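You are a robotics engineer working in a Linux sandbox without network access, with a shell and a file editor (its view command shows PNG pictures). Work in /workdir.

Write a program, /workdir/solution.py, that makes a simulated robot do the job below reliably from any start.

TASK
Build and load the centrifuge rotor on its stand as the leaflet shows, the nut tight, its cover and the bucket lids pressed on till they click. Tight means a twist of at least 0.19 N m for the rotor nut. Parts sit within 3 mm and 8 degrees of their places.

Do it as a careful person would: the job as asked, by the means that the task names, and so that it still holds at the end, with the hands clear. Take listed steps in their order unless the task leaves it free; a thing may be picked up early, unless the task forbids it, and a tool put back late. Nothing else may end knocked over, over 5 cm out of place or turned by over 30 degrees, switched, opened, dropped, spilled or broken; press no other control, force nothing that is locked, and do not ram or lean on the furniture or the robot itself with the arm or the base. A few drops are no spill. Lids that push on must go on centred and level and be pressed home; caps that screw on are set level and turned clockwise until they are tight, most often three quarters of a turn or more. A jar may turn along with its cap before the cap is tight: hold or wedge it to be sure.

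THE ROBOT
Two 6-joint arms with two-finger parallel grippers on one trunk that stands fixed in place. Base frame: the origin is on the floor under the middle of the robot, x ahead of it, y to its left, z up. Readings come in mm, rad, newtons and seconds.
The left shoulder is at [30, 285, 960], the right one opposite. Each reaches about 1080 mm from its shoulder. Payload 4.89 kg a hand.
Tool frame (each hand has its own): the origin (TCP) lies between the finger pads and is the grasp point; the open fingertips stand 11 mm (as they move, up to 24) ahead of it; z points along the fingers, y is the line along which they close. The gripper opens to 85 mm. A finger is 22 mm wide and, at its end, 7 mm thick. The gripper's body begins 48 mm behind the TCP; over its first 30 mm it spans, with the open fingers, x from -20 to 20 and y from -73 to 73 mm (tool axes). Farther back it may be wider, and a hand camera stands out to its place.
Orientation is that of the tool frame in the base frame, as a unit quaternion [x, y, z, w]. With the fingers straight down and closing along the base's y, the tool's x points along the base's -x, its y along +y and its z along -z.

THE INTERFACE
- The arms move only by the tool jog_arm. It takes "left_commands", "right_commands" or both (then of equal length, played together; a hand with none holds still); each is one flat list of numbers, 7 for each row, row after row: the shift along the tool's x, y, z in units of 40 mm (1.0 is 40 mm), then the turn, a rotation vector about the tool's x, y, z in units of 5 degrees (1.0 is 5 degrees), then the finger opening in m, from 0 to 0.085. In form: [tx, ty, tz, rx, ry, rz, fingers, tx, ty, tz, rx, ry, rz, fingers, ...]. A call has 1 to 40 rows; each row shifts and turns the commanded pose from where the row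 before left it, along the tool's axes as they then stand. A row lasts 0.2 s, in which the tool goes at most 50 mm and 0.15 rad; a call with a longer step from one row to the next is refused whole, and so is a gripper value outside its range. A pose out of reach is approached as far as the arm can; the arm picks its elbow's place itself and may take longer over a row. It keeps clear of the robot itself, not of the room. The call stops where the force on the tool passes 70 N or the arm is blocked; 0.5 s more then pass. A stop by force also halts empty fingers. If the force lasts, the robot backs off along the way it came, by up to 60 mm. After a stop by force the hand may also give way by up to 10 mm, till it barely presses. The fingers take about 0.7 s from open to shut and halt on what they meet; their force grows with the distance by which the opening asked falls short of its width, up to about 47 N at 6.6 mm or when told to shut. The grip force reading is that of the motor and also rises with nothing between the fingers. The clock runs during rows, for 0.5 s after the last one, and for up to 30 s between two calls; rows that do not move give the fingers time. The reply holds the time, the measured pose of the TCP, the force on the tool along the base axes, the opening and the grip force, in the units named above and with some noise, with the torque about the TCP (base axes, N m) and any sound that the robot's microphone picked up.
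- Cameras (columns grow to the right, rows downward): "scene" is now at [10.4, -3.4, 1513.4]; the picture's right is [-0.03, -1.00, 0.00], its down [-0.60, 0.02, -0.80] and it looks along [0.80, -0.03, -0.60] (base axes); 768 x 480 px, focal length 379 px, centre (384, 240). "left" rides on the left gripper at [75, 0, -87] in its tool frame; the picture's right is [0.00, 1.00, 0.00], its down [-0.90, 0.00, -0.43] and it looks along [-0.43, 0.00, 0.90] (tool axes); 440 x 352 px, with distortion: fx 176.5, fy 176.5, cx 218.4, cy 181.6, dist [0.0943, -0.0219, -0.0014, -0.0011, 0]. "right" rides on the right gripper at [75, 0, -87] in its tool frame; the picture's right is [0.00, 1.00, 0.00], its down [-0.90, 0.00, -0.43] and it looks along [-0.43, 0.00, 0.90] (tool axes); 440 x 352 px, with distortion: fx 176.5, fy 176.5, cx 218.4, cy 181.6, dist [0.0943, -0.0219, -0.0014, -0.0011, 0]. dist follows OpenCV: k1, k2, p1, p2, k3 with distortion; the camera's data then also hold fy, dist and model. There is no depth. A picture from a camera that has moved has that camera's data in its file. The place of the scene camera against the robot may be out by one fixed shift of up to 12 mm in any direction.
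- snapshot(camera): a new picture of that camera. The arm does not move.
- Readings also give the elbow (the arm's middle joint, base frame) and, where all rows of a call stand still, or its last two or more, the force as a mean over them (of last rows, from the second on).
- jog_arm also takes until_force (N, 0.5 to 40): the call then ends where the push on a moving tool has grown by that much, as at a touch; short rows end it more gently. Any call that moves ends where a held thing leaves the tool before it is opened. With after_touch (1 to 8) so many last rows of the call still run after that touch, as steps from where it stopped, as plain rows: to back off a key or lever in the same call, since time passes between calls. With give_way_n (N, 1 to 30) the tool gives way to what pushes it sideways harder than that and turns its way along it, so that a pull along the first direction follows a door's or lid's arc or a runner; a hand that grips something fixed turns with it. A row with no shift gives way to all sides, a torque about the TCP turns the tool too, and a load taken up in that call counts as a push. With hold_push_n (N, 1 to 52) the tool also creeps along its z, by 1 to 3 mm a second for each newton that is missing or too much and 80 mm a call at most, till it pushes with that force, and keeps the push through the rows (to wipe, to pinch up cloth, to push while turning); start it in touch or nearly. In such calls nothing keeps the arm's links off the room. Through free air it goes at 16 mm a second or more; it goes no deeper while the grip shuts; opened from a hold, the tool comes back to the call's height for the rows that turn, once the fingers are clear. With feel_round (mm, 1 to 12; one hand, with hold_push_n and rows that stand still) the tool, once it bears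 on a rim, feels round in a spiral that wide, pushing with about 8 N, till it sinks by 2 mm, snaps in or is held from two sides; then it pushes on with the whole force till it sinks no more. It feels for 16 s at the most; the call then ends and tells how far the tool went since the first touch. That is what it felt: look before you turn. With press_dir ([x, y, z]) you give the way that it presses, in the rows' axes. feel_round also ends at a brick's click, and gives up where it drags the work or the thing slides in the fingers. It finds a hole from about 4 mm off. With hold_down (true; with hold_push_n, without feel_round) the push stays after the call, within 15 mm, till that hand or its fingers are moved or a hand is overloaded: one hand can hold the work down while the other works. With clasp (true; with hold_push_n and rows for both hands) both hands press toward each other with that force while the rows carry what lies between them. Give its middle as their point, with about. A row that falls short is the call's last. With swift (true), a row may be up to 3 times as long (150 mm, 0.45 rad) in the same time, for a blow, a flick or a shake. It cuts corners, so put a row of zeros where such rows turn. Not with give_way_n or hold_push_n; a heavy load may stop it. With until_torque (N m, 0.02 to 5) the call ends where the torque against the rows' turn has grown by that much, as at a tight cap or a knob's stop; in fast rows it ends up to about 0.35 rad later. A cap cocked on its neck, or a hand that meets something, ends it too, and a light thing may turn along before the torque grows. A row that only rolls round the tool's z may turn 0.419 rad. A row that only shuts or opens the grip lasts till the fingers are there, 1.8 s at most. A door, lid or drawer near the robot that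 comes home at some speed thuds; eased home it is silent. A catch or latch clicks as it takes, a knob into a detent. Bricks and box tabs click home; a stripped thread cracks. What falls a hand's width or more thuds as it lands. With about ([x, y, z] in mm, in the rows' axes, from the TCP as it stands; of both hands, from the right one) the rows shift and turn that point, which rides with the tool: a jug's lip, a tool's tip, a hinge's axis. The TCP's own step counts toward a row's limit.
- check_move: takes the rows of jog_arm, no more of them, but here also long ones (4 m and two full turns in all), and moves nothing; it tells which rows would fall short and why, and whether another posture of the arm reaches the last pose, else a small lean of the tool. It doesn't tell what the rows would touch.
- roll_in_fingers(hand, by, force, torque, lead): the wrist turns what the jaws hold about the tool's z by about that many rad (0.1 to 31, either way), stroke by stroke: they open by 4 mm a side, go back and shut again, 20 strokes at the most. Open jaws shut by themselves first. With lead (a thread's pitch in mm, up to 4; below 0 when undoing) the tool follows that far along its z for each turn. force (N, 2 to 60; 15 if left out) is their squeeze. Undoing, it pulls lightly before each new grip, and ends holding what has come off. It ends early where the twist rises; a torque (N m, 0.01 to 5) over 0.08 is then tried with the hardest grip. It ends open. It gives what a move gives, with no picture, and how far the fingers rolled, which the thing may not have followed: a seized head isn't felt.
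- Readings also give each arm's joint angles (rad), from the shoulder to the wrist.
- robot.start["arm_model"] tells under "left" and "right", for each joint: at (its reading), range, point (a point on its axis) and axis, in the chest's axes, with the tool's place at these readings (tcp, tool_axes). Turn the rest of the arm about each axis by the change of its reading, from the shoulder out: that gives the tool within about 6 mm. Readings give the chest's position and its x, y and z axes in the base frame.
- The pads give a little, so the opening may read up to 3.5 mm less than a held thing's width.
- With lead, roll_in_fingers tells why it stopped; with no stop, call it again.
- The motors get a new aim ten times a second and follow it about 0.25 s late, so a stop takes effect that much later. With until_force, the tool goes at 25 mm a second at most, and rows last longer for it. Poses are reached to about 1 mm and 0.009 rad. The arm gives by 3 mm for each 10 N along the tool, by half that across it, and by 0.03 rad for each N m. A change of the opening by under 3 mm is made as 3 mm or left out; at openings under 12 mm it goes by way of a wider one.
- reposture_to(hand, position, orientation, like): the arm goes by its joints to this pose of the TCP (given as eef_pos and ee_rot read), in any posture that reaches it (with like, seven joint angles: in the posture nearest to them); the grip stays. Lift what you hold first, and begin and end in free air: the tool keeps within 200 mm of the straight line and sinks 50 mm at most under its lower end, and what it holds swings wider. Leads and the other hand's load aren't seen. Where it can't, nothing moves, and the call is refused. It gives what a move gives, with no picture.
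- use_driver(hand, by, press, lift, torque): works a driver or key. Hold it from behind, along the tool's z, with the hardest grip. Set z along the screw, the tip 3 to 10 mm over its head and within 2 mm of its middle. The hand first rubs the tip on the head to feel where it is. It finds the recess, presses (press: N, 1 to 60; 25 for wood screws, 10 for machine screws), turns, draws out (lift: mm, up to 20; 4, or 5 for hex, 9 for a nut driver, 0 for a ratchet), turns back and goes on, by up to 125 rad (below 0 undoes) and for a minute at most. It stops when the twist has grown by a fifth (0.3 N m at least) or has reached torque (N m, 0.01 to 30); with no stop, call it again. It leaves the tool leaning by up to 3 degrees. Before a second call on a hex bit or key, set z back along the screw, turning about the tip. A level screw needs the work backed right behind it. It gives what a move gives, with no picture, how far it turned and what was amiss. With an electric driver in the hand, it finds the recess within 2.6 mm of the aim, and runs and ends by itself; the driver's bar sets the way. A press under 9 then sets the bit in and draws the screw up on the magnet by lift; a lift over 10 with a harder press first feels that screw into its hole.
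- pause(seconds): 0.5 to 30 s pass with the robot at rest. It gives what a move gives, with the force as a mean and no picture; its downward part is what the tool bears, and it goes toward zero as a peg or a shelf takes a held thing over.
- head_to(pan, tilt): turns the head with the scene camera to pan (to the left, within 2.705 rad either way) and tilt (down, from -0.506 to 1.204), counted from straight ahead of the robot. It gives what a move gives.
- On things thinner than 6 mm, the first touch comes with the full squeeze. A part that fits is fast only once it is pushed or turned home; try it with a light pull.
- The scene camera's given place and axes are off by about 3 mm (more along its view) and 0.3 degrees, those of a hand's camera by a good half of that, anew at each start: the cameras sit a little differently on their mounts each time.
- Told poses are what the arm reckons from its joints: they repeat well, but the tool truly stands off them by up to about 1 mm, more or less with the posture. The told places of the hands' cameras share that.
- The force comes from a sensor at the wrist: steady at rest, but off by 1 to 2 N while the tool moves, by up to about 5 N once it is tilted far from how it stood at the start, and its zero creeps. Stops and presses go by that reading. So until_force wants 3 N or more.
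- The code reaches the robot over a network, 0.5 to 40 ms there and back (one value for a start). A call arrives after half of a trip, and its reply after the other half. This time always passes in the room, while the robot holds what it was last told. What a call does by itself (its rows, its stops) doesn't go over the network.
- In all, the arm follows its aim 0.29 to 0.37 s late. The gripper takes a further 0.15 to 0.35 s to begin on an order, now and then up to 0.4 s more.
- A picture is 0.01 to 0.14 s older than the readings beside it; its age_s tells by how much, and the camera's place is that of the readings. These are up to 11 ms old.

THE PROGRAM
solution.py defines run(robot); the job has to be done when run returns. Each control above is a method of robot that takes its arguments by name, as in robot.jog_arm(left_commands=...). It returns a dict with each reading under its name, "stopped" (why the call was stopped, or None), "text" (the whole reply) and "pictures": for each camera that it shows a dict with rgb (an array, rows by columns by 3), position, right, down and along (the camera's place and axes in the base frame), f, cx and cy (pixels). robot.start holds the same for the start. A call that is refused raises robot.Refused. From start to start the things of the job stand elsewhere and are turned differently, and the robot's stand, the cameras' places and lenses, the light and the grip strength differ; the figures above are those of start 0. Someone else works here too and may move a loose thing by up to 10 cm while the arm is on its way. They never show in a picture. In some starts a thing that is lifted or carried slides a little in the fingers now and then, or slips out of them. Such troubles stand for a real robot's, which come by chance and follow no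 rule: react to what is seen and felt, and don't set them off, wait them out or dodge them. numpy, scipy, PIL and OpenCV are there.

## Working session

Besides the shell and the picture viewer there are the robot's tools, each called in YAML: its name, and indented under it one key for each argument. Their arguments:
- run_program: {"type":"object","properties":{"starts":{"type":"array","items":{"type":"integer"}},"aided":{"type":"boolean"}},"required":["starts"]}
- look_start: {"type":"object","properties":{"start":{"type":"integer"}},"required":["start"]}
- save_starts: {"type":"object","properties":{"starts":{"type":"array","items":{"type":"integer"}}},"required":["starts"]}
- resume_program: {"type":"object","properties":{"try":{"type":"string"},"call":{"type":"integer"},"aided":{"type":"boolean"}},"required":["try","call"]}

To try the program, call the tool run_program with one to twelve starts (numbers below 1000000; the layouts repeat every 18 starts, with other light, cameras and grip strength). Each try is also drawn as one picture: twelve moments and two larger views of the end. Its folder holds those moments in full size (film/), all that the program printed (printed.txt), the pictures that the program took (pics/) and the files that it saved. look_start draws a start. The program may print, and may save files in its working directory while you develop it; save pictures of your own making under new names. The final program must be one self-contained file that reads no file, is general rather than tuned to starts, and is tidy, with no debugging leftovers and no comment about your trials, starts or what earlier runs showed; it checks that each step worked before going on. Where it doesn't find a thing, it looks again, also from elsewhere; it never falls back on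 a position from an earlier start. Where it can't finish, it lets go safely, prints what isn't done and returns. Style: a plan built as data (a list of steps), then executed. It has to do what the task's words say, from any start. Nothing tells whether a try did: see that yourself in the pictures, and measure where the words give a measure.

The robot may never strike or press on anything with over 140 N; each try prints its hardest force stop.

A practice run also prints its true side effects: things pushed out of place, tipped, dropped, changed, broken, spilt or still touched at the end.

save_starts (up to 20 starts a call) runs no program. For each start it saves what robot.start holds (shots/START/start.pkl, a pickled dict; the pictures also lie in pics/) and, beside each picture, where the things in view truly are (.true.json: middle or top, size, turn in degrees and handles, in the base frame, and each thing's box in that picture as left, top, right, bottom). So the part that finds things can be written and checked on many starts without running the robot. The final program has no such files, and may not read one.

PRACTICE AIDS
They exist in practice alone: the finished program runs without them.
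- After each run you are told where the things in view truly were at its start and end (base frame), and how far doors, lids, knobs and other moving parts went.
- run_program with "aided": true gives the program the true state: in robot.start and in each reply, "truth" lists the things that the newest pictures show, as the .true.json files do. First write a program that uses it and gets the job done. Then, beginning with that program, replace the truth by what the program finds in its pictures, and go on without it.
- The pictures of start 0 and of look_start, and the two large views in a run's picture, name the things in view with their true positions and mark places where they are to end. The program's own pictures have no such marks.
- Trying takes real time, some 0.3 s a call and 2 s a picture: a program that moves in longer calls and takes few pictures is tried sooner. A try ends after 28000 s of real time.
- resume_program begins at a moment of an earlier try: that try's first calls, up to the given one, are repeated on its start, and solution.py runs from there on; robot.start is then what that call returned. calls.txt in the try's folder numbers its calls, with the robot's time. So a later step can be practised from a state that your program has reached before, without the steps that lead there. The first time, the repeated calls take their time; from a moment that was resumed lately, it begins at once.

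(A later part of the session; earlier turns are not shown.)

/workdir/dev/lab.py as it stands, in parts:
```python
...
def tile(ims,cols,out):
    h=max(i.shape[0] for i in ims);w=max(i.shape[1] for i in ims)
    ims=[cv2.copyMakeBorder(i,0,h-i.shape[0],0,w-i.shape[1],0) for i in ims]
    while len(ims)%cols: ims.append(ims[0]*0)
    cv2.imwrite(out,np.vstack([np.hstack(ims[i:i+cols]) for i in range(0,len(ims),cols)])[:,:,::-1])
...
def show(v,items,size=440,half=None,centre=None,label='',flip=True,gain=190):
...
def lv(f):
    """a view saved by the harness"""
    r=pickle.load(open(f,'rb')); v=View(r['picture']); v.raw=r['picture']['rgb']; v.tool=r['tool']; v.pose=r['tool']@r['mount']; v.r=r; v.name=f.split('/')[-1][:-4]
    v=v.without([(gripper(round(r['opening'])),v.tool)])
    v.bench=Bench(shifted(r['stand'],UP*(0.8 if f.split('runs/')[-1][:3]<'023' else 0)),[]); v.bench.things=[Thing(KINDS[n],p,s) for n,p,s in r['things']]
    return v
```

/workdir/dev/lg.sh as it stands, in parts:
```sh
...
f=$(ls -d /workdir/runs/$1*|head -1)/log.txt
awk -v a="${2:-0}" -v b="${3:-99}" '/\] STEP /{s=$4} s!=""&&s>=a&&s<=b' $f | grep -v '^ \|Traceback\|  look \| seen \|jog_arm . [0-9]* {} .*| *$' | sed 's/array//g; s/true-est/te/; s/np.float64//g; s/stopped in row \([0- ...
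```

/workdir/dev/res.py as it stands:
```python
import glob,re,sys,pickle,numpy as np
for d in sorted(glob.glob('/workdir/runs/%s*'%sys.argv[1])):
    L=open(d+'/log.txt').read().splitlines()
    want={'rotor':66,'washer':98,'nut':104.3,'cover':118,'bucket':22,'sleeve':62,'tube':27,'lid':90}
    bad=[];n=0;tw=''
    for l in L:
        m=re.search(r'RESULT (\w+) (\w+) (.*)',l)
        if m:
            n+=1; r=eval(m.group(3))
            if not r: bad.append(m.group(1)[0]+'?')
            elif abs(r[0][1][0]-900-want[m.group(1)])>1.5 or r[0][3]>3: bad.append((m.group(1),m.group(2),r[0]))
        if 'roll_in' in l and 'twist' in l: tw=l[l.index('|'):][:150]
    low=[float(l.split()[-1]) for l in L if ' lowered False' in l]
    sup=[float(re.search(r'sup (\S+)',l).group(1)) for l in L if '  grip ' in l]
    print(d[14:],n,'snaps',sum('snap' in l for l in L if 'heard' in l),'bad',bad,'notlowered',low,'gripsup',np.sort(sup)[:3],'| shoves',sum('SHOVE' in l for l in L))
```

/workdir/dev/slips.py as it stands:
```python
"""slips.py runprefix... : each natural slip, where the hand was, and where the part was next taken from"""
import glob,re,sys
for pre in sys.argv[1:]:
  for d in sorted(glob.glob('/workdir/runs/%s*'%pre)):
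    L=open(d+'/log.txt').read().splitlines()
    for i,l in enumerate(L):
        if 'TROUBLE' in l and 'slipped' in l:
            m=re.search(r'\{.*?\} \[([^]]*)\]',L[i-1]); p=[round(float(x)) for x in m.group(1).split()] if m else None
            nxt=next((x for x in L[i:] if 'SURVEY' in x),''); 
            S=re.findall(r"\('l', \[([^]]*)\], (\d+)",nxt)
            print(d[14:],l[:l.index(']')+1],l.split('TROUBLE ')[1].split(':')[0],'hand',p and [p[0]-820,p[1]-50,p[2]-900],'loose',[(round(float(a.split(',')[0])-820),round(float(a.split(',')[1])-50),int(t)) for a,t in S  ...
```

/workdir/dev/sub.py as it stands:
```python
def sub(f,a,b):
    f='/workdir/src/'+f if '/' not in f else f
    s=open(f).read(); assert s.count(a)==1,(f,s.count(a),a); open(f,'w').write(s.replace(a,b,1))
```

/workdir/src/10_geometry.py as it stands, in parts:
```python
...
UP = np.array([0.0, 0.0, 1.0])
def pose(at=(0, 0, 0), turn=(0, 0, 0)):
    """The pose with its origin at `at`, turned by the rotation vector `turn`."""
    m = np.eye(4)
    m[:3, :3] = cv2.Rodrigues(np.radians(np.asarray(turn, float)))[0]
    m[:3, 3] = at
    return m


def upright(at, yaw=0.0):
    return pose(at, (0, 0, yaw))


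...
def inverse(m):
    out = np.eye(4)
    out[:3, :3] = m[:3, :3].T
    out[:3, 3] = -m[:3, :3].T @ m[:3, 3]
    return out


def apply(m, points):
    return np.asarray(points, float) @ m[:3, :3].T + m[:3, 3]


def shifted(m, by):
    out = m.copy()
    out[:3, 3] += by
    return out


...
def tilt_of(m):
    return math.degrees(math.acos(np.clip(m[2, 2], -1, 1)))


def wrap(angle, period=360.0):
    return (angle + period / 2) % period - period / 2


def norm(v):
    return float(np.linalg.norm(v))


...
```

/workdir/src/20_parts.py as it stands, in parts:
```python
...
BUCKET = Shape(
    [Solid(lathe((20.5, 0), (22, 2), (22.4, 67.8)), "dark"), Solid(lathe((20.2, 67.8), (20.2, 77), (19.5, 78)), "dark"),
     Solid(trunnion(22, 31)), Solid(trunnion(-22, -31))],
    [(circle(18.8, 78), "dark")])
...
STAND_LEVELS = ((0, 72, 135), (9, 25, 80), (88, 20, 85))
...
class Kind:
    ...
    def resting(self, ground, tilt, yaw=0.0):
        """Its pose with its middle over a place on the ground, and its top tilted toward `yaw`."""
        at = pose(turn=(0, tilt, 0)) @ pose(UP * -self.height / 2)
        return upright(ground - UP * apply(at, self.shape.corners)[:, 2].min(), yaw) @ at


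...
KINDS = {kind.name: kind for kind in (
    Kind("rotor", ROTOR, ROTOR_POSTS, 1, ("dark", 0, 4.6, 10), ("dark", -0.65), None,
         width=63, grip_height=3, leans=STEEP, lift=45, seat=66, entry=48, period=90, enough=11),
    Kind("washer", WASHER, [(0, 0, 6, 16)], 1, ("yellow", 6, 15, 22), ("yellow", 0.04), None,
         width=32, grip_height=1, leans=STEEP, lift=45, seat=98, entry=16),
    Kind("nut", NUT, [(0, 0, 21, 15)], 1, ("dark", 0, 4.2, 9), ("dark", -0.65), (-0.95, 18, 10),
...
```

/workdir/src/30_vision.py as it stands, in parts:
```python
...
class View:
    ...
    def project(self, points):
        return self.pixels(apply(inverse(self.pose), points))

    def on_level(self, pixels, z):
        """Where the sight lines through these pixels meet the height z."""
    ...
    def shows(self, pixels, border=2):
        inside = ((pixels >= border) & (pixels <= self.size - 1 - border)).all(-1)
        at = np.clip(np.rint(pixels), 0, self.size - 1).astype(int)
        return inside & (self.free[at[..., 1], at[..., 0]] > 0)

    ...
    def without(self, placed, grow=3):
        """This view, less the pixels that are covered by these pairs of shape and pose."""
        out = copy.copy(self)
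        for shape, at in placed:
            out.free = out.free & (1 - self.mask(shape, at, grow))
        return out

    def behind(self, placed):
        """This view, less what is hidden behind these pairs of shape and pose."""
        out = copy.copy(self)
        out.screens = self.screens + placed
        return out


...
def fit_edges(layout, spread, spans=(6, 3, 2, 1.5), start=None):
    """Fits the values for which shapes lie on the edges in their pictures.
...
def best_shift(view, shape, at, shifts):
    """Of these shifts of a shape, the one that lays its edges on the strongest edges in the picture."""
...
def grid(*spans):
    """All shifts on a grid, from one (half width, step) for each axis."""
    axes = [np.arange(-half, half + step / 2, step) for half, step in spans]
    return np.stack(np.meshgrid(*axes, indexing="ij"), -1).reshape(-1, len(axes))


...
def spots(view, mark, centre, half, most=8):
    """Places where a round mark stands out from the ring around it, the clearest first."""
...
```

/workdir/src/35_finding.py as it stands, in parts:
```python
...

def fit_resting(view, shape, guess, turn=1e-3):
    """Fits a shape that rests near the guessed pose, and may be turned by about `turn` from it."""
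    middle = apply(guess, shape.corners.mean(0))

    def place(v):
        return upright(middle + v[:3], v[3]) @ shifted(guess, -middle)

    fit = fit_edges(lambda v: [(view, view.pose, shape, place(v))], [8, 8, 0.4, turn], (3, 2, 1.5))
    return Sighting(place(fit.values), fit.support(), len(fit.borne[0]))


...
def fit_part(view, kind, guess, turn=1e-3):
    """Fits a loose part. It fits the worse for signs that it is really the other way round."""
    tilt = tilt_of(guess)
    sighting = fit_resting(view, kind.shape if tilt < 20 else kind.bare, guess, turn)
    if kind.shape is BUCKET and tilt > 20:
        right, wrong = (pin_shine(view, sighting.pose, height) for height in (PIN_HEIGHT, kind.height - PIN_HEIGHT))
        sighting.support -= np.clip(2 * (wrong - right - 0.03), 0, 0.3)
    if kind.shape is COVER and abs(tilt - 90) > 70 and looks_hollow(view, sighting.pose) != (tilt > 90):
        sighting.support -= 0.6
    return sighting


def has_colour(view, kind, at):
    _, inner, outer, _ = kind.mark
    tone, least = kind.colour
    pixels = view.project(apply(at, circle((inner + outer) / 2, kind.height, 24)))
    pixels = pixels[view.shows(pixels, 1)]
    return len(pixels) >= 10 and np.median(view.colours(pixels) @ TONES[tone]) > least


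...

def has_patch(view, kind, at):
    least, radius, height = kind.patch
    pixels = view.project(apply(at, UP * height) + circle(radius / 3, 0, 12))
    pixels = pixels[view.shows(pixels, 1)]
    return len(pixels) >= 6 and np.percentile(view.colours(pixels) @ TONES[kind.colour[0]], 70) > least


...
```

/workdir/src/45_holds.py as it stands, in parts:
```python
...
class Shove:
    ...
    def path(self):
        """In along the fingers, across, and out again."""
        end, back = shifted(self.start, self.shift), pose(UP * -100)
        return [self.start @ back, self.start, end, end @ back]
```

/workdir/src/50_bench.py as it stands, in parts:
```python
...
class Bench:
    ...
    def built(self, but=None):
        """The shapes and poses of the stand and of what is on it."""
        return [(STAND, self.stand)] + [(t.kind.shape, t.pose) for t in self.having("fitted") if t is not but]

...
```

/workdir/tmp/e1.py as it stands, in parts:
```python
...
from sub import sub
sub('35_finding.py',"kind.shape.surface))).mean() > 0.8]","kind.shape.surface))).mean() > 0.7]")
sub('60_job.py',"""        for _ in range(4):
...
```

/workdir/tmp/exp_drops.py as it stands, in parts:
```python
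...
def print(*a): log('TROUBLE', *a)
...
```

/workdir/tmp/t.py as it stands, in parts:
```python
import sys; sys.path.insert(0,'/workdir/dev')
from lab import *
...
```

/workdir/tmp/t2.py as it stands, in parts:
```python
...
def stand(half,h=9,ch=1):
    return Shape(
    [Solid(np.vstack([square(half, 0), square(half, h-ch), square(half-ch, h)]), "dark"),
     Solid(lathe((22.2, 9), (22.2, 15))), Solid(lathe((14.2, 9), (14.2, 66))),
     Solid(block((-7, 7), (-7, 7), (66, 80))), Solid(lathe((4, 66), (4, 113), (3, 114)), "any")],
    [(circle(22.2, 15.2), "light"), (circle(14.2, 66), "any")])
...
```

```bash
cd /workdir && python3 dev/slips.py 032 | grep -v start37; python3 dev/res.py 032 | cut -c1-200; f(){ awk -F'[][ ]' -v a=$2 -v b=$3 '$2>=a&&$2<=b' runs/$1/log.txt | grep -E "choose|TROUBLE|SURVEY|RESULT|sight|studied|stopped|lowered" | sed 's/ T \[[^]]*\]//; s/array//g; s/np.float64//g; s/  */ /g' | cut -c1-200; echo; }; f 032_start35 66 80; f 032_start33 314 430;  f 032_start31 160 270
```

```text
032_start28 [151 489s] bucket for fork 3 hand [64, -278, 109] loose []  missing False
032_start28 [183 569s] bucket for fork 2 hand [23, -263, 108] loose [(43, -286, 90)]  missing False
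032_start30 [300 794s] tube for fork 3 hand [35, 273, 170] loose []  missing False
032_start31 [160 506s] bucket for fork 3 hand [10, -89, 189] loose [(120, -133, 90)]  missing False
032_start33 [314 851s] tube for fork 2 hand [0, 220, 170] loose [(-80, 120, 89)]  missing False
032_start33 [345 941s] tube for fork 2 hand [-100, -36, 147] loose [(-115, -51, 89)]  missing False
032_start34 [152 481s] bucket for fork 3 hand [64, -159, 140] loose []  missing False
032_start35 [68 148s] nut hand [-127, 35, 110] loose [(-131, 31, 0)]  missing False
032_start26 20 snaps 5 bad [('bucket', '0', ([886.0, 50.0], [920.0, 1000.0], -179.0, 2)), 'l?', 'l?', 'l?', 'l?'] notlowered [] gripsup [0.63 0.66 0.66] | shoves 0
032_start27 20 snaps 5 bad [('bucket', '0', ([886.0, 51.0], [920.0, 1000.0], -179.0, 2)), ('bucket', '1', ([820.0, 115.0], [920.0, 1001.0], -91.0, 2)), 'l?', 'l?', 'l?', 'l?'] notlowered [] gripsup [0
032_start28 20 snaps 5 bad ['l?', 'l?', 'l?', 'l?'] notlowered [] gripsup [0.69 0.7  0.7 ] | shoves 0
032_start29 20 snaps 5 bad ['l?', 'l?', 'l?', 'l?'] notlowered [] gripsup [0.61 0.61 0.65] | shoves 0
032_start30 20 snaps 5 bad ['l?', 'l?', 'l?', 'l?'] notlowered [] gripsup [0.62 0.64 0.65] | shoves 0
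032_start31 20 snaps 5 bad ['l?', 'l?', 'l?', 'l?'] notlowered [16.05] gripsup [0.59 0.62 0.65] | shoves 0
032_start32 20 snaps 5 bad [('bucket', '1', ([819.0, 117.0], [920.0, 1001.0], -89.0, 2)), 'l?', 'l?', 'l?', 'l?'] notlowered [] gripsup [0.59 0.64 0.65] | shoves 0
032_start33 20 snaps 5 bad [('bucket', '0', ([886.0, 50.0], [920.0, 1000.0], 0.0, 2)), 'l?', 'l?', 'l?', 'l?'] notlowered [] gripsup [0.6  0.65 0.66] | shoves 3
032_start34 20 snaps 5 bad ['l?', 'l?', 'l?', 'l?'] notlowered [] gripsup [0.59 0.61 0.64] | shoves 0
032_start35 20 snaps 5 bad ['l?', 'l?', 'l?', 'l?'] notlowered [] gripsup [0.63 0.65 0.65] | shoves 0
032_start36 20 snaps 5 bad ['l?', 'l?', 'l?', 'l?'] notlowered [] gripsup [0.63 0.66 0.68] | shoves 0
032_start37 5 snaps 1 bad [] notlowered [60.78, 60.54, 72.4, 82.53, 79.44, 81.32, 67.34, 62.86, 83.3, 89.11, 73.84, 82.39, 34.16, 78.12, 81.51, 79.84, 81.62] gripsup [0.36 0.39 0.59] | shoves 2
[68 148s] jog_arm l 16 {} [ 692.6 85.2 1010.3] F [-0.4 0.3 -1.5] o 0.00 | stopped in row 4 (left hand): the held thing left the tool; the commanded pose is now the measured one
[68 148s] TROUBLE nut: it has slipped out of the fingers
[71 153s] sight [-0.49 -0.38 -0.4 ] sup 0.36 rotor [-0.1] ('nut', ([ -0.99, 1.13, 104.25]), 'true-est [-131.28 30.23 -104.46] dyaw 0.0 tilt 0')
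[73 156s] SURVEY [('l', [689.0, 81.0], 0, 0.7, 3.7)] missing False
[73 156s] choose left nut at [689. 81. 911.] tilt 0: h-20 l0 -> [ 821. 50. 1004.] tilt 0 h-30 l0 merit 29.2

[314 851s] jog_arm l 25 {} [ 819.5 269.7 1069.6] F [-0.1 -0.4 0. ] o 0.00 | stopped in row 10 (left hand): the held thing left the tool; the commanded pose is now the measured one
[314 851s] TROUBLE tube for fork 2: it has slipped out of the fingers
[317 856s] sight [ 0.22 -0.3 -0.63] sup 0.00 rotor [0.4] ('tube', ([-67.06, 0.19, 27. ]), 'true-est [65.63 67.45 -0.07] dyaw 0.0 tilt 0')
[319 861s] SURVEY [('l', [740.0, 170.0], 89, 0.91, 5.4)] missing False
[319 861s] choose left tube at [740. 170. 915.] tilt 89: h-24 l1 -> [608. 51. 914.] tilt 89 h-45 l1 merit 38.3
[321 874s] studied loose [739. 171. 915.] 89 0.79 true-est [ 0.68 -0.02 -0.61] dyaw 0.0 tilt 89
[321 874s] choose left tube at [739. 171. 915.] tilt 89: h-24 l1 -> [608. 51. 914.] tilt 89 h-45 l1 merit 37.1
[331 899s] jog_arm l 7 {'until_force': 5} [625.8 33.5 930.9] F [-0.9 -0.3 1.5] o 27.10 | stopped in row 7 (left hand): the force on the tool changed by as much as was asked
[333 903s] choose right tube at [645. 14. 915.] tilt 89: h-45 l49 -> [753. 50. 927.] tilt 0 h30 l40 merit 10.4
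[336 919s] studied loose [646. 14. 915.] 89 0.76 true-est [ 0.45 0.28 -0.64] dyaw 0.0 tilt 89
[336 919s] choose right tube at [646. 14. 915.] tilt 89: h-45 l49 -> [753. 50. 927.] tilt 0 h30 l40 merit 12.2
[345 941s] jog_arm r 34 {} [ 719.5 13.8 1047. ] F [-0.3 -0.5 -0.1] o 0.00 | heard: thud stopped in row 19 (right hand): the held thing left the tool; the commanded pose is now the measured one
[345 941s] TROUBLE tube for fork 2: it has slipped out of the fingers
[348 947s] sight [ 0.76 0.59 -0.14] sup 0.00 rotor [0.2] ('tube', ([-67.06, 0.19, 27. ]), 'true-est [-48.91 -49.45 -60.57] dyaw 0.0 tilt 82')
[357 978s] SURVEY [('l', [705.0, -1.0], 89, 0.73, 3.5)] missing False
[357 978s] choose right tube at [705. -1. 915.] tilt 89: h-7 l1 -> [608. 47. 914.] tilt 89 h45 l1 merit 32.4
[359 988s] studied loose [704. -1. 915.] 89 0.75 true-est [0.64 1.57 4.25] dyaw 0.0 tilt 82
[359 988s] choose right tube at [704. -1. 915.] tilt 89: h-7 l1 -> [608. 47. 914.] tilt 89 h45 l1 merit 32.6
[359 988s] choose SHOVE tube [-116. -50. 15.] 89 ('right', 12, 30, 15, ([-92., 92., 0.]))
[366 1037s] SURVEY [('l', [701.0, 51.0], 89, 0.77, 3.5)] missing False
[366 1037s] choose right tube at [701. 51. 915.] tilt 89: h-37 l1 -> [608. 47. 914.] tilt 89 h45 l1 merit 33.5
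[368 1045s] studied loose [699. 49. 915.] 89 0.85 true-est [-0.14 -0.8 3.3 ] dyaw 0.0 tilt 83
[368 1045s] choose right tube at [699. 49. 915.] tilt 89: h-38 l1 -> [608. 47. 914.] tilt 89 h45 l1 merit 34.3
[368 1045s] choose SHOVE tube [-121. -1. 14.] 89 ('right', None, 30, 0, ([-74., 31., 0.]))
[371 1072s] jog_arm r 7 {'until_force': 3} [688. 51.9 955.8] F [-0.3 -0.3 1. ] o 0.00 | stopped in row 4 (right hand): the force on the tool changed by as much as was asked
[376 1088s] SURVEY [('l', [658.0, 13.0], 89, 0.86, 4.8)] missing False
[376 1088s] choose right tube at [658. 13. 915.] tilt 89: h-45 l49 -> [753. 50. 927.] tilt 0 h30 l40 merit 13.7
[378 1094s] studied loose [658. 12. 915.] 89 0.73 true-est [ 0.17 -0.34 -0.71] dyaw 0.0 tilt 89
[378 1094s] choose right tube at [658. 12. 915.] tilt 89: h-45 l49 -> [753. 50. 927.] tilt 0 h30 l40 merit 12.4
[382 1105s] jog_arm r 12 {'until_force': 8} [700.4 -29.9 949.3] F [-0.1 -0.4 0.6] o 44.90 | stopped in row 8 (right hand): the force on the tool changed by as much as was asked
[383 1107s] TROUBLE tube for fork 2: the fingers met something beside the tube
[383 1107s] choose right tube at [657. 13. 915.] tilt 89: h-45 l49 -> [753. 50. 927.] tilt 0 h30 l40 merit 7.2
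[387 1113s] jog_arm r 12 {'until_force': 8} [700. -29.9 948.6] F [ 0.1 -0.6 0.5] o 44.90 | stopped in row 8 (right hand): the force on the tool changed by as much as was asked
[388 1115s] TROUBLE tube for fork 2: the fingers met something beside the tube
[388 1115s] choose right tube at [657. 13. 915.] tilt 89: h-45 l49 -> [753. 50. 927.] tilt 0 h30 l40 merit 0.9
[388 1115s] choose SHOVE tube [-164. -37. 15.] 89 ('right', 3, 30, 0, ([-19., 46., 0.]))
[394 1156s] SURVEY [('l', [673.0, 28.0], 89, 0.83, 4.5)] missing False
[394 1156s] choose right tube at [673. 28. 915.] tilt 89: h-44 l1 -> [608. 152. 914.] tilt 89 h45 l1 merit 33.6
[396 1164s] studied loose [673. 28. 915.] 89 0.78 true-est [-0.28 -0. -0.69] dyaw 0.0 tilt 89
[396 1164s] choose right tube at [673. 28. 915.] tilt 89: h-43 l1 -> [608. 152. 914.] tilt 89 h45 l1 merit 33.1
[406 1190s] jog_arm r 7 {'until_force': 5} [625.4 170.4 931.2] F [-0.6 -0.5 0.9] o 27.60 | stopped in row 7 (right hand): the force on the tool changed by as much as was asked
[408 1194s] choose left tube at [645. 189. 915.] tilt 89: h45 l61 -> [753. 50. 927.] tilt 0 h-30 l28 merit 16.6
[411 1209s] studied loose [641. 193. 915.] 89 0.85 true-est [ 0.07 1.15 -0.64] dyaw 0.0 tilt 89
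[411 1209s] choose left tube at [641. 193. 915.] tilt 89: h45 l61 -> [753. 50. 927.] tilt 0 h-30 l28 merit 19.4
[422 1236s] sight [ 0.22 -0.53 -1.02] sup 1.00 rotor [1.7] ('sleeve', ([-66.95, -0.6 , 61.97]), 'true-est [0.52 0.48 0.59] dyaw 0.0 tilt 0')
[426 1249s] lowered True -0.00
[429 1253s] sight [ 0.29 -0.35 -0.78] sup 0.81 rotor [1.6] ('tube', ([-66.78, -1.46, 27.15]), 'true-est [ 1.28 -0.85 -0.09] dyaw 0.0 tilt 0')
[429 1253s] RESULT tube 2 [([755.0, 47.0], [927.0, 1032.0], -121.0, 0)]
[429 1253s] choose left lid at [ 699. -138. 923.] tilt 0: h-40 l16 -> [887. 48. 990.] tilt 0 h-28 l16 merit 33.2

[160 506s] jog_arm r 17 {} [ 830. -39.2 1088.6] F [-1.2 -0.2 0.8] o 23.20 | stopped in row 12 (right hand): the held thing left the tool; the commanded pose is now the measured one
[160 506s] TROUBLE bucket for fork 3: it has slipped out of the fingers
[163 511s] sight [-0.58 0.85 -0.05] sup 0.16 rotor [1.3] ('bucket', ([ 0.81, -66.91, 21.96]), 'true-est [65.18 68. -0.88] dyaw 89.6 tilt 1')
[165 515s] SURVEY [('l', [872.0, -399.0], 0, 0.89, 8.0), ('l', [940.0, -83.0], 90, (0.76), (4.5))] missing False
[165 515s] choose right bucket at [940. -83. 922.] tilt 90: h-39 l18 -> [618. -13. 922.] tilt 90 h45 l0 merit 29.8
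[167 532s] studied loose [940. -84. 922.] 90 0.81 true-est [-0.21 -0.42 0.69] dyaw -88.6 tilt 90
[167 532s] choose right bucket at [940. -84. 922.] tilt 90: h-38 l18 -> [618. -13. 922.] tilt 90 h45 l0 merit 30.3
[177 562s] jog_arm r 7 {'until_force': 5} [635.1 5.1 938. ] F [-0.8 0.9 0.9] o 44.10 | stopped in row 7 (right hand): the force on the tool changed by as much as was asked
[179 566s] choose left bucket at [646. 15. 922.] tilt 90: h-135 l36 -> [645. 330. 900.] tilt 0 h-10 l58 merit 10.0
[182 582s] studied loose [646. 12. 922.] 90 0.96 true-est [-0.94 0.58 0.64] dyaw -90.0 tilt 90
[182 582s] choose left bucket at [646. 12. 922.] tilt 90: h-135 l36 -> [645. 330. 900.] tilt 0 h-10 l58 merit 14.9
[193 616s] jog_arm l 7 {'until_force': 5} [658.7 326.8 983. ] F [-0.3 1.1 3.2] o 44.10 | stopped in row 6 (left hand): the force on the tool changed by as much as was asked
[195 619s] choose right bucket at [ 872. -399. 939.] tilt 0: h22 l8 -> [822. -16. 922.] tilt 0 h31 l8 merit 23.8
[207 650s] sight [-0.54 0.71 0.33] sup 0.90 rotor [1.6] None
[210 660s] lowered True 7.35
[213 663s] sight [-0.87 0.85 0.11] sup 0.69 rotor [1.1] ('bucket', ([ 1.06, -65.58, 21.96]), 'true-est [ 0.22 -1.33 -0.03] dyaw 0.4 tilt 1')
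[213 663s] RESULT bucket 3 [([821.0, -16.0], [921.0, 1000.0], -88.0, 1)]
[213 663s] choose left bucket at [645. 330. 939.] tilt 0: h-10 l8 -> [755. 49. 922.] tilt 0 h-9 l8 merit 25.2
[215 669s] studied loose [645. 330. 939.] 0 0.91 true-est [ 0.41 -0.12 0.02] dyaw 0.1 tilt 0
[215 669s] choose left bucket at [645. 330. 939.] tilt 0: h-10 l8 -> [755. 49. 922.] tilt 0 h-9 l8 merit 25.0
[226 700s] sight [ 0.68 -0.05 -0.55] sup 0.77 rotor [0.5] None
[228 709s] jog_arm l 31 {'until_force': 6} [ 755.3 49.8 1018.8] F [0.4 0.4 1.2] o 40.50 | stopped in row 31 (left hand): the force on the tool changed by as much as was asked
[230 712s] jog_arm l 4 {'until_force': 6} [ 754.5 49.6 1018.6] F [1.1 0.4 1.1] o 40.50 | stopped in row 4 (left hand): the force on the tool changed by as much as was asked
[232 714s] jog_arm l 4 {'until_force': 6} [ 755. 49.9 1018.5] F [0.3 0.7 1.1] o 40.50 | stopped in row 4 (left hand): the force on the tool changed by as much as was asked
[235 718s] jog_arm l 6 {'until_force': 6} [ 754.4 47.9 1021.7] F [ 0.6 -2.4 -0.9] o 40.50 | stopped in row 5 (left hand): the force on the tool changed by as much as was asked
[237 720s] jog_arm l 5 {'until_force': 6} [ 754.5 47.5 1020.3] F [ 0.6 -4.3 -3.3] o 40.50 | stopped in row 5 (left hand): the force on the tool changed by as much as was asked
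[239 723s] jog_arm l 5 {'until_force': 6} [ 754.7 47.5 1019.8] F [-2.9 -3.7 -1.3] o 40.50 | stopped in row 4 (left hand): the force on the tool changed by as much as was asked
[241 726s] jog_arm l 5 {'until_force': 6} [ 755.1 47.4 1019. ] F [-3.6 -2.3 -0.3] o 40.50 | stopped in row 5 (left hand): the force on the tool changed by as much as was asked
[247 734s] jog_arm l 5 {'until_force': 6} [ 755.1 49.4 1018.9] F [-0.1 -0.1 0.7] o 40.50 | stopped in row 5 (left hand): the force on the tool changed by as much as was asked
[250 739s] jog_arm l 7 {'until_force': 6} [ 753.9 49.3 1018.9] F [ 1.1 -0.4 0.8] o 40.50 | stopped in row 7 (left hand): the force on the tool changed by as much as was asked
[252 742s] jog_arm l 4 {'until_force': 6} [ 753.5 49.3 1018.5] F [1. 0. 1.2] o 40.50 | stopped in row 4 (left hand): the force on the tool changed by as much as was asked
[254 744s] jog_arm l 4 {'until_force': 6} [ 753.7 49.9 1018.4] F [0.8 0.2 1.1] o 40.50 | stopped in row 4 (left hand): the force on the tool changed by as much as was asked
[256 746s] jog_arm l 4 {'until_force': 6} [ 755. 49.2 1018.7] F [0.3 0.4 0.9] o 40.50 | stopped in row 4 (left hand): the force on the tool changed by as much as was asked
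[259 751s] jog_arm l 6 {'until_force': 6} [ 754.8 51.3 1018.6] F [0.4 0.3 0.7] o 40.50 | stopped in row 6 (left hand): the force on the tool changed by as much as was asked
[261 754s] jog_arm l 4 {'until_force': 6} [ 754.6 51.1 1018.5] F [0.5 0.4 0.9] o 40.50 | stopped in row 4 (left hand): the force on the tool changed by as much as was asked
[264 758s] jog_arm l 7 {'until_force': 6} [ 754.8 48.4 1018.8] F [ 0.6 -0.1 1.1] o 40.50 | stopped in row 7 (left hand): the force on the tool changed by as much as was asked
[266 761s] jog_arm l 4 {'until_force': 6} [ 754.7 48.6 1018.4] F [0.5 0.1 1.5] o 40.50 | stopped in row 4 (left hand): the force on the tool changed by as much as was asked
[269 765s] jog_arm l 7 {'until_force': 6} [ 756.3 48.4 1018.7] F [-3.3 1.1 0.3] o 40.50 | stopped in row 7 (left hand): the force on the tool changed by as much as was asked
```

```bash
cd /workdir && for d in runs/027*; do grep -E "DROPPED|LANDED" $d/log.txt | sed 's/^\[\([0-9]*\) [0-9]*s\]/\1/; s/  */ /g' | paste - - | grep -E "bucket|tube|nut|washer" | awk -v d=${d#runs/027_start} '{print d, $0}' | sed 's/DROPPED//; s/LANDED//; s/\.0\([],]\)/\1/g; s/\.[0-9][0-9]\([] ]\)/\1/g; s/\t/ /' | cut -c1-150; done | grep NEAR; for k in bucket tube; do echo $k $(cat runs/027*/log.txt | grep LANDED | grep -c " $k "); done
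```

```text
0 54  washer R 15 [ -1 0 153] 63  1 washer None NEAR [([-92, -51, 8], 22, 164.0)]
10 54  washer R 30 [ 0 -0 153.9 ] 63  1 washer None NEAR [([-48, 5, 13], 0, -110.0)]
10 263  bucket R 50 [ -1 66 199.3 ] 272  5 bucket 1 NEAR [([-59, 28, 127], 0, -88.0)]
10 366  bucket R 15 [-68 -0 189.4 ] 375  7 bucket 2 NEAR [([-62, -200, 22], 90, 4.0), ([-75, -29, 126], 2, 176.0)]
11 53  washer R 30 [ 0 -0 153] 62  1 washer None NEAR [([-48, -16, 13], 0, -96.0)]
11 695  tube R 70 [ 59 23 237] 704  12 tube 0 NEAR [([47, 52, 62], 15, -56.0)]
13 118  nut R 90 [-34 -38 156] 127  2 nut None NEAR [([-56, -34, 20], 0, -153.0)]
13 729  tube R 90 [ 72 24 238] 738  12 tube 0 NEAR [([53, 345, 56], 0, -68.0), ([81, 37, 24], 88, -86.0)]
13 815  tube R 50 [ -1 -65 252] 824  14 tube 3 NEAR [([-4, -32, 102], 90, -82.0)]
4 55  washer R 70 [ 0 0 154] 64  1 washer None NEAR [([-90, 64, 9], 24, 44.0)]
5 260  bucket R 70 [ 64.3 -30 189] 269  4 bucket 0 NEAR [([11, -100, 23], 90, -88.0)]
9 70  washer R 50 [ -0 -0.6 153.6 ] 79  1 washer None NEAR [([-32, 11, 91], 0, -55.0)]
bucket 21
tube 9
```

```bash
cd /workdir && cat > tmp/e.py <<'E'
import sys; sys.path.insert(0,'/workdir/dev')
from sub import sub
f='35_finding.py'
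sub(f,'''def fit_resting(view, shape, guess, turn=1e-3):
    """Fits a shape that rests near the guessed pose, and may be turned by about `turn` from it."""
    middle = apply(guess, shape.corners.mean(0))

    def place(v):
        return upright(middle + v[:3], v[3]) @ shifted(guess, -middle)

    fit = fit_edges(lambda v: [(view, view.pose, shape, place(v))], [8, 8, 0.4, turn], (3, 2, 1.5))
''','''def fit_resting(view, shape, guess, turn=1e-3):
    """Fits a shape that rests near the guessed pose, and may be turned by about `turn` from it."""
    middle = apply(guess, shape.corners.mean(0))
    lean = 5 if is_leaning(guess) else 1e-3

    def place(v):
        return pose(middle + v[:3], v[3:]) @ shifted(guess, -middle)

    fit = fit_edges(lambda v: [(view, view.pose, shape, place(v))], [8, 8, 0.4, lean, lean, turn], (3, 2, 1.5))
''')
sub(f,'''    if kind.shape is BUCKET and tilt > 20:''','''    if kind.shape is BUCKET and tilt > 60:''')
sub(f,'''def has_patch(view, kind, at):''','''def find_leaning(view, kind, centre, half):
    """Tall parts of this kind that lean on something."""
    poses = [kind.resting(centre, tilt, yaw) for tilt in (10, 22, 34) for yaw in range(0, 360, 30)]
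    tops = [apply(at, UP * kind.height) for at in poses]
    for pixel in view.project(spots(view, kind.mark, tops[0] * UP + centre * [1, 1, 0], half, 3)):
        guesses = [shifted(at, view.on_level(pixel, top[2]) - top) for at, top in zip(poses, tops)]
        if has_colour(view, kind, guesses[0]):
            tries = [(guess, *best_shift(view, kind.bare, guess, grid((10, 2), (10, 2), (0, 1)))) for guess in guesses]
            guess, shift, _ = max(tries, key=lambda t: t[2])
            sighting = fit_part(view, kind, shifted(guess, shift))
            if sighting.count >= 30 and sighting.support >= 0.5:
                yield sighting


def has_patch(view, kind, at):''')
sub('10_geometry.py','''def wrap(angle''','''def is_leaning(m):
    return 2 < tilt_of(m) < 60


def wrap(angle''')
E
python3 tmp/e.py; cat > tmp/lean.py <<'E'
import sys,time; sys.path.insert(0,'/workdir/dev')
from lab import *
cases=[('030_start24','bucket',118,172,(53,-52,53)),('032_start37','bucket',714,724,(63,-56,53)),('027_start11','tube',695,705,(47,52,62)),('030_start18','tube',781,790,(33,116,49)),('030_start23','sleeve',242,262,(-14,-37,115))]
ims=[]
for run,name,a,b,true in cases:
    kind=KINDS[name]
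    for f in sorted(glob.glob('runs/%s/v*.pkl'%run)):
        if not a<=int(f[-8:-4])<=b: continue
        v=lv(f); B=v.bench
        if not v.shows(v.project(B.stand[:3,3]+true)) or norm(v.eye-B.stand[:3,3]-true)>400: continue
        upon=v.behind(B.built()).without(B.built()[2:]); t0=time.time(); S=[]
        for level,lo,hi in STAND_LEVELS:
            S+=[s for s in find_leaning(upon,kind,B.stand[:3,3]+UP*level,170) if lo<np.abs(kind.middle(inverse(B.stand)@s.pose)[:2]).max()<hi]
        S.sort(key=lambda s:-s.weight)
        print(run[4:],f[-8:-4],true,' '.join('(%d,%d,%d t%d a%d %.2f %.1f)'%(*(kind.middle(s.pose)-B.stand[:3,3]),tilt_of(s.pose),math.degrees(math.atan2(s.pose[1,2],s.pose[0,2])),s.support,s.weight) for s in S[:3]),'%.0fs'%(time.time()-t0),flush=True)
        if S and len(ims)<15: ims.append(show(upon,[(kind.bare,S[0].pose)],260,label=f[-8:-4]))
tile(ims,5,'tmp/a.png')
E
python3 tmp/lean.py
```

```text
start24 0120 (53, -52, 53) (52,-52,53 t21 a-71 0.77 5.7) 1s
start24 0122 (53, -52, 53) (50,-52,52 t22 a-61 0.63 3.0) 1s
start24 0124 (53, -52, 53) (53,-46,52 t30 a-79 0.60 2.4) 2s
start24 0128 (53, -52, 53) (54,-56,51 t14 a-69 0.55 2.2) 1s
start24 0131 (53, -52, 53) (51,-51,52 t22 a-71 0.97 4.8) (45,25,52 t22 a-120 0.51 1.4) 2s
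start24 0137 (53, -52, 53)  1s
start24 0161 (53, -52, 53)  0s
start24 0163 (53, -52, 53)  0s
start24 0165 (53, -52, 53) (67,-54,52 t32 a-151 0.50 1.1) 1s
start24 0167 (53, -52, 53) (52,-51,53 t21 a-72 0.91 7.5) 0s
start24 0169 (53, -52, 53)  0s
start24 0171 (53, -52, 53) (52,-51,52 t22 a-71 0.93 6.0) 1s
start37 0717 (63, -56, 53) (-5,79,50 t4 a-3 0.98 4.6) (-4,93,41 t3 a-42 0.89 4.0) (63,-40,52 t23 a-87 0.64 2.3) 1s
start37 0719 (63, -56, 53) (-1,76,50 t6 a88 1.00 3.8) (0,90,41 t6 a102 1.00 3.7) (64,-33,52 t32 a-87 0.68 2.5) 1s
start37 0722 (63, -56, 53)  1s
start11 0697 (47, 52, 62)  0s
start11 0699 (47, 52, 62)  0s
start11 0702 (47, 52, 62)  0s
start11 0704 (47, 52, 62)  0s
start18 0783 (33, 116, 49) (28,70,55 t35 a90 0.89 3.3) (44,75,46 t31 a117 0.83 2.8) 0s
start18 0785 (33, 116, 49)  0s
start18 0787 (33, 116, 49)  0s
start18 0789 (33, 116, 49)  0s
start23 0244 (-14, -37, 115)  1s
start23 0246 (-14, -37, 115)  0s
start23 0248 (-14, -37, 115) (-9,-35,116 t36 a-91 0.66 2.9) 0s
start23 0253 (-14, -37, 115)  0s
start23 0255 (-14, -37, 115) (-14,-35,115 t32 a-63 0.77 4.1) 0s
start23 0257 (-14, -37, 115)  0s
start23 0260 (-14, -37, 115)  0s
```

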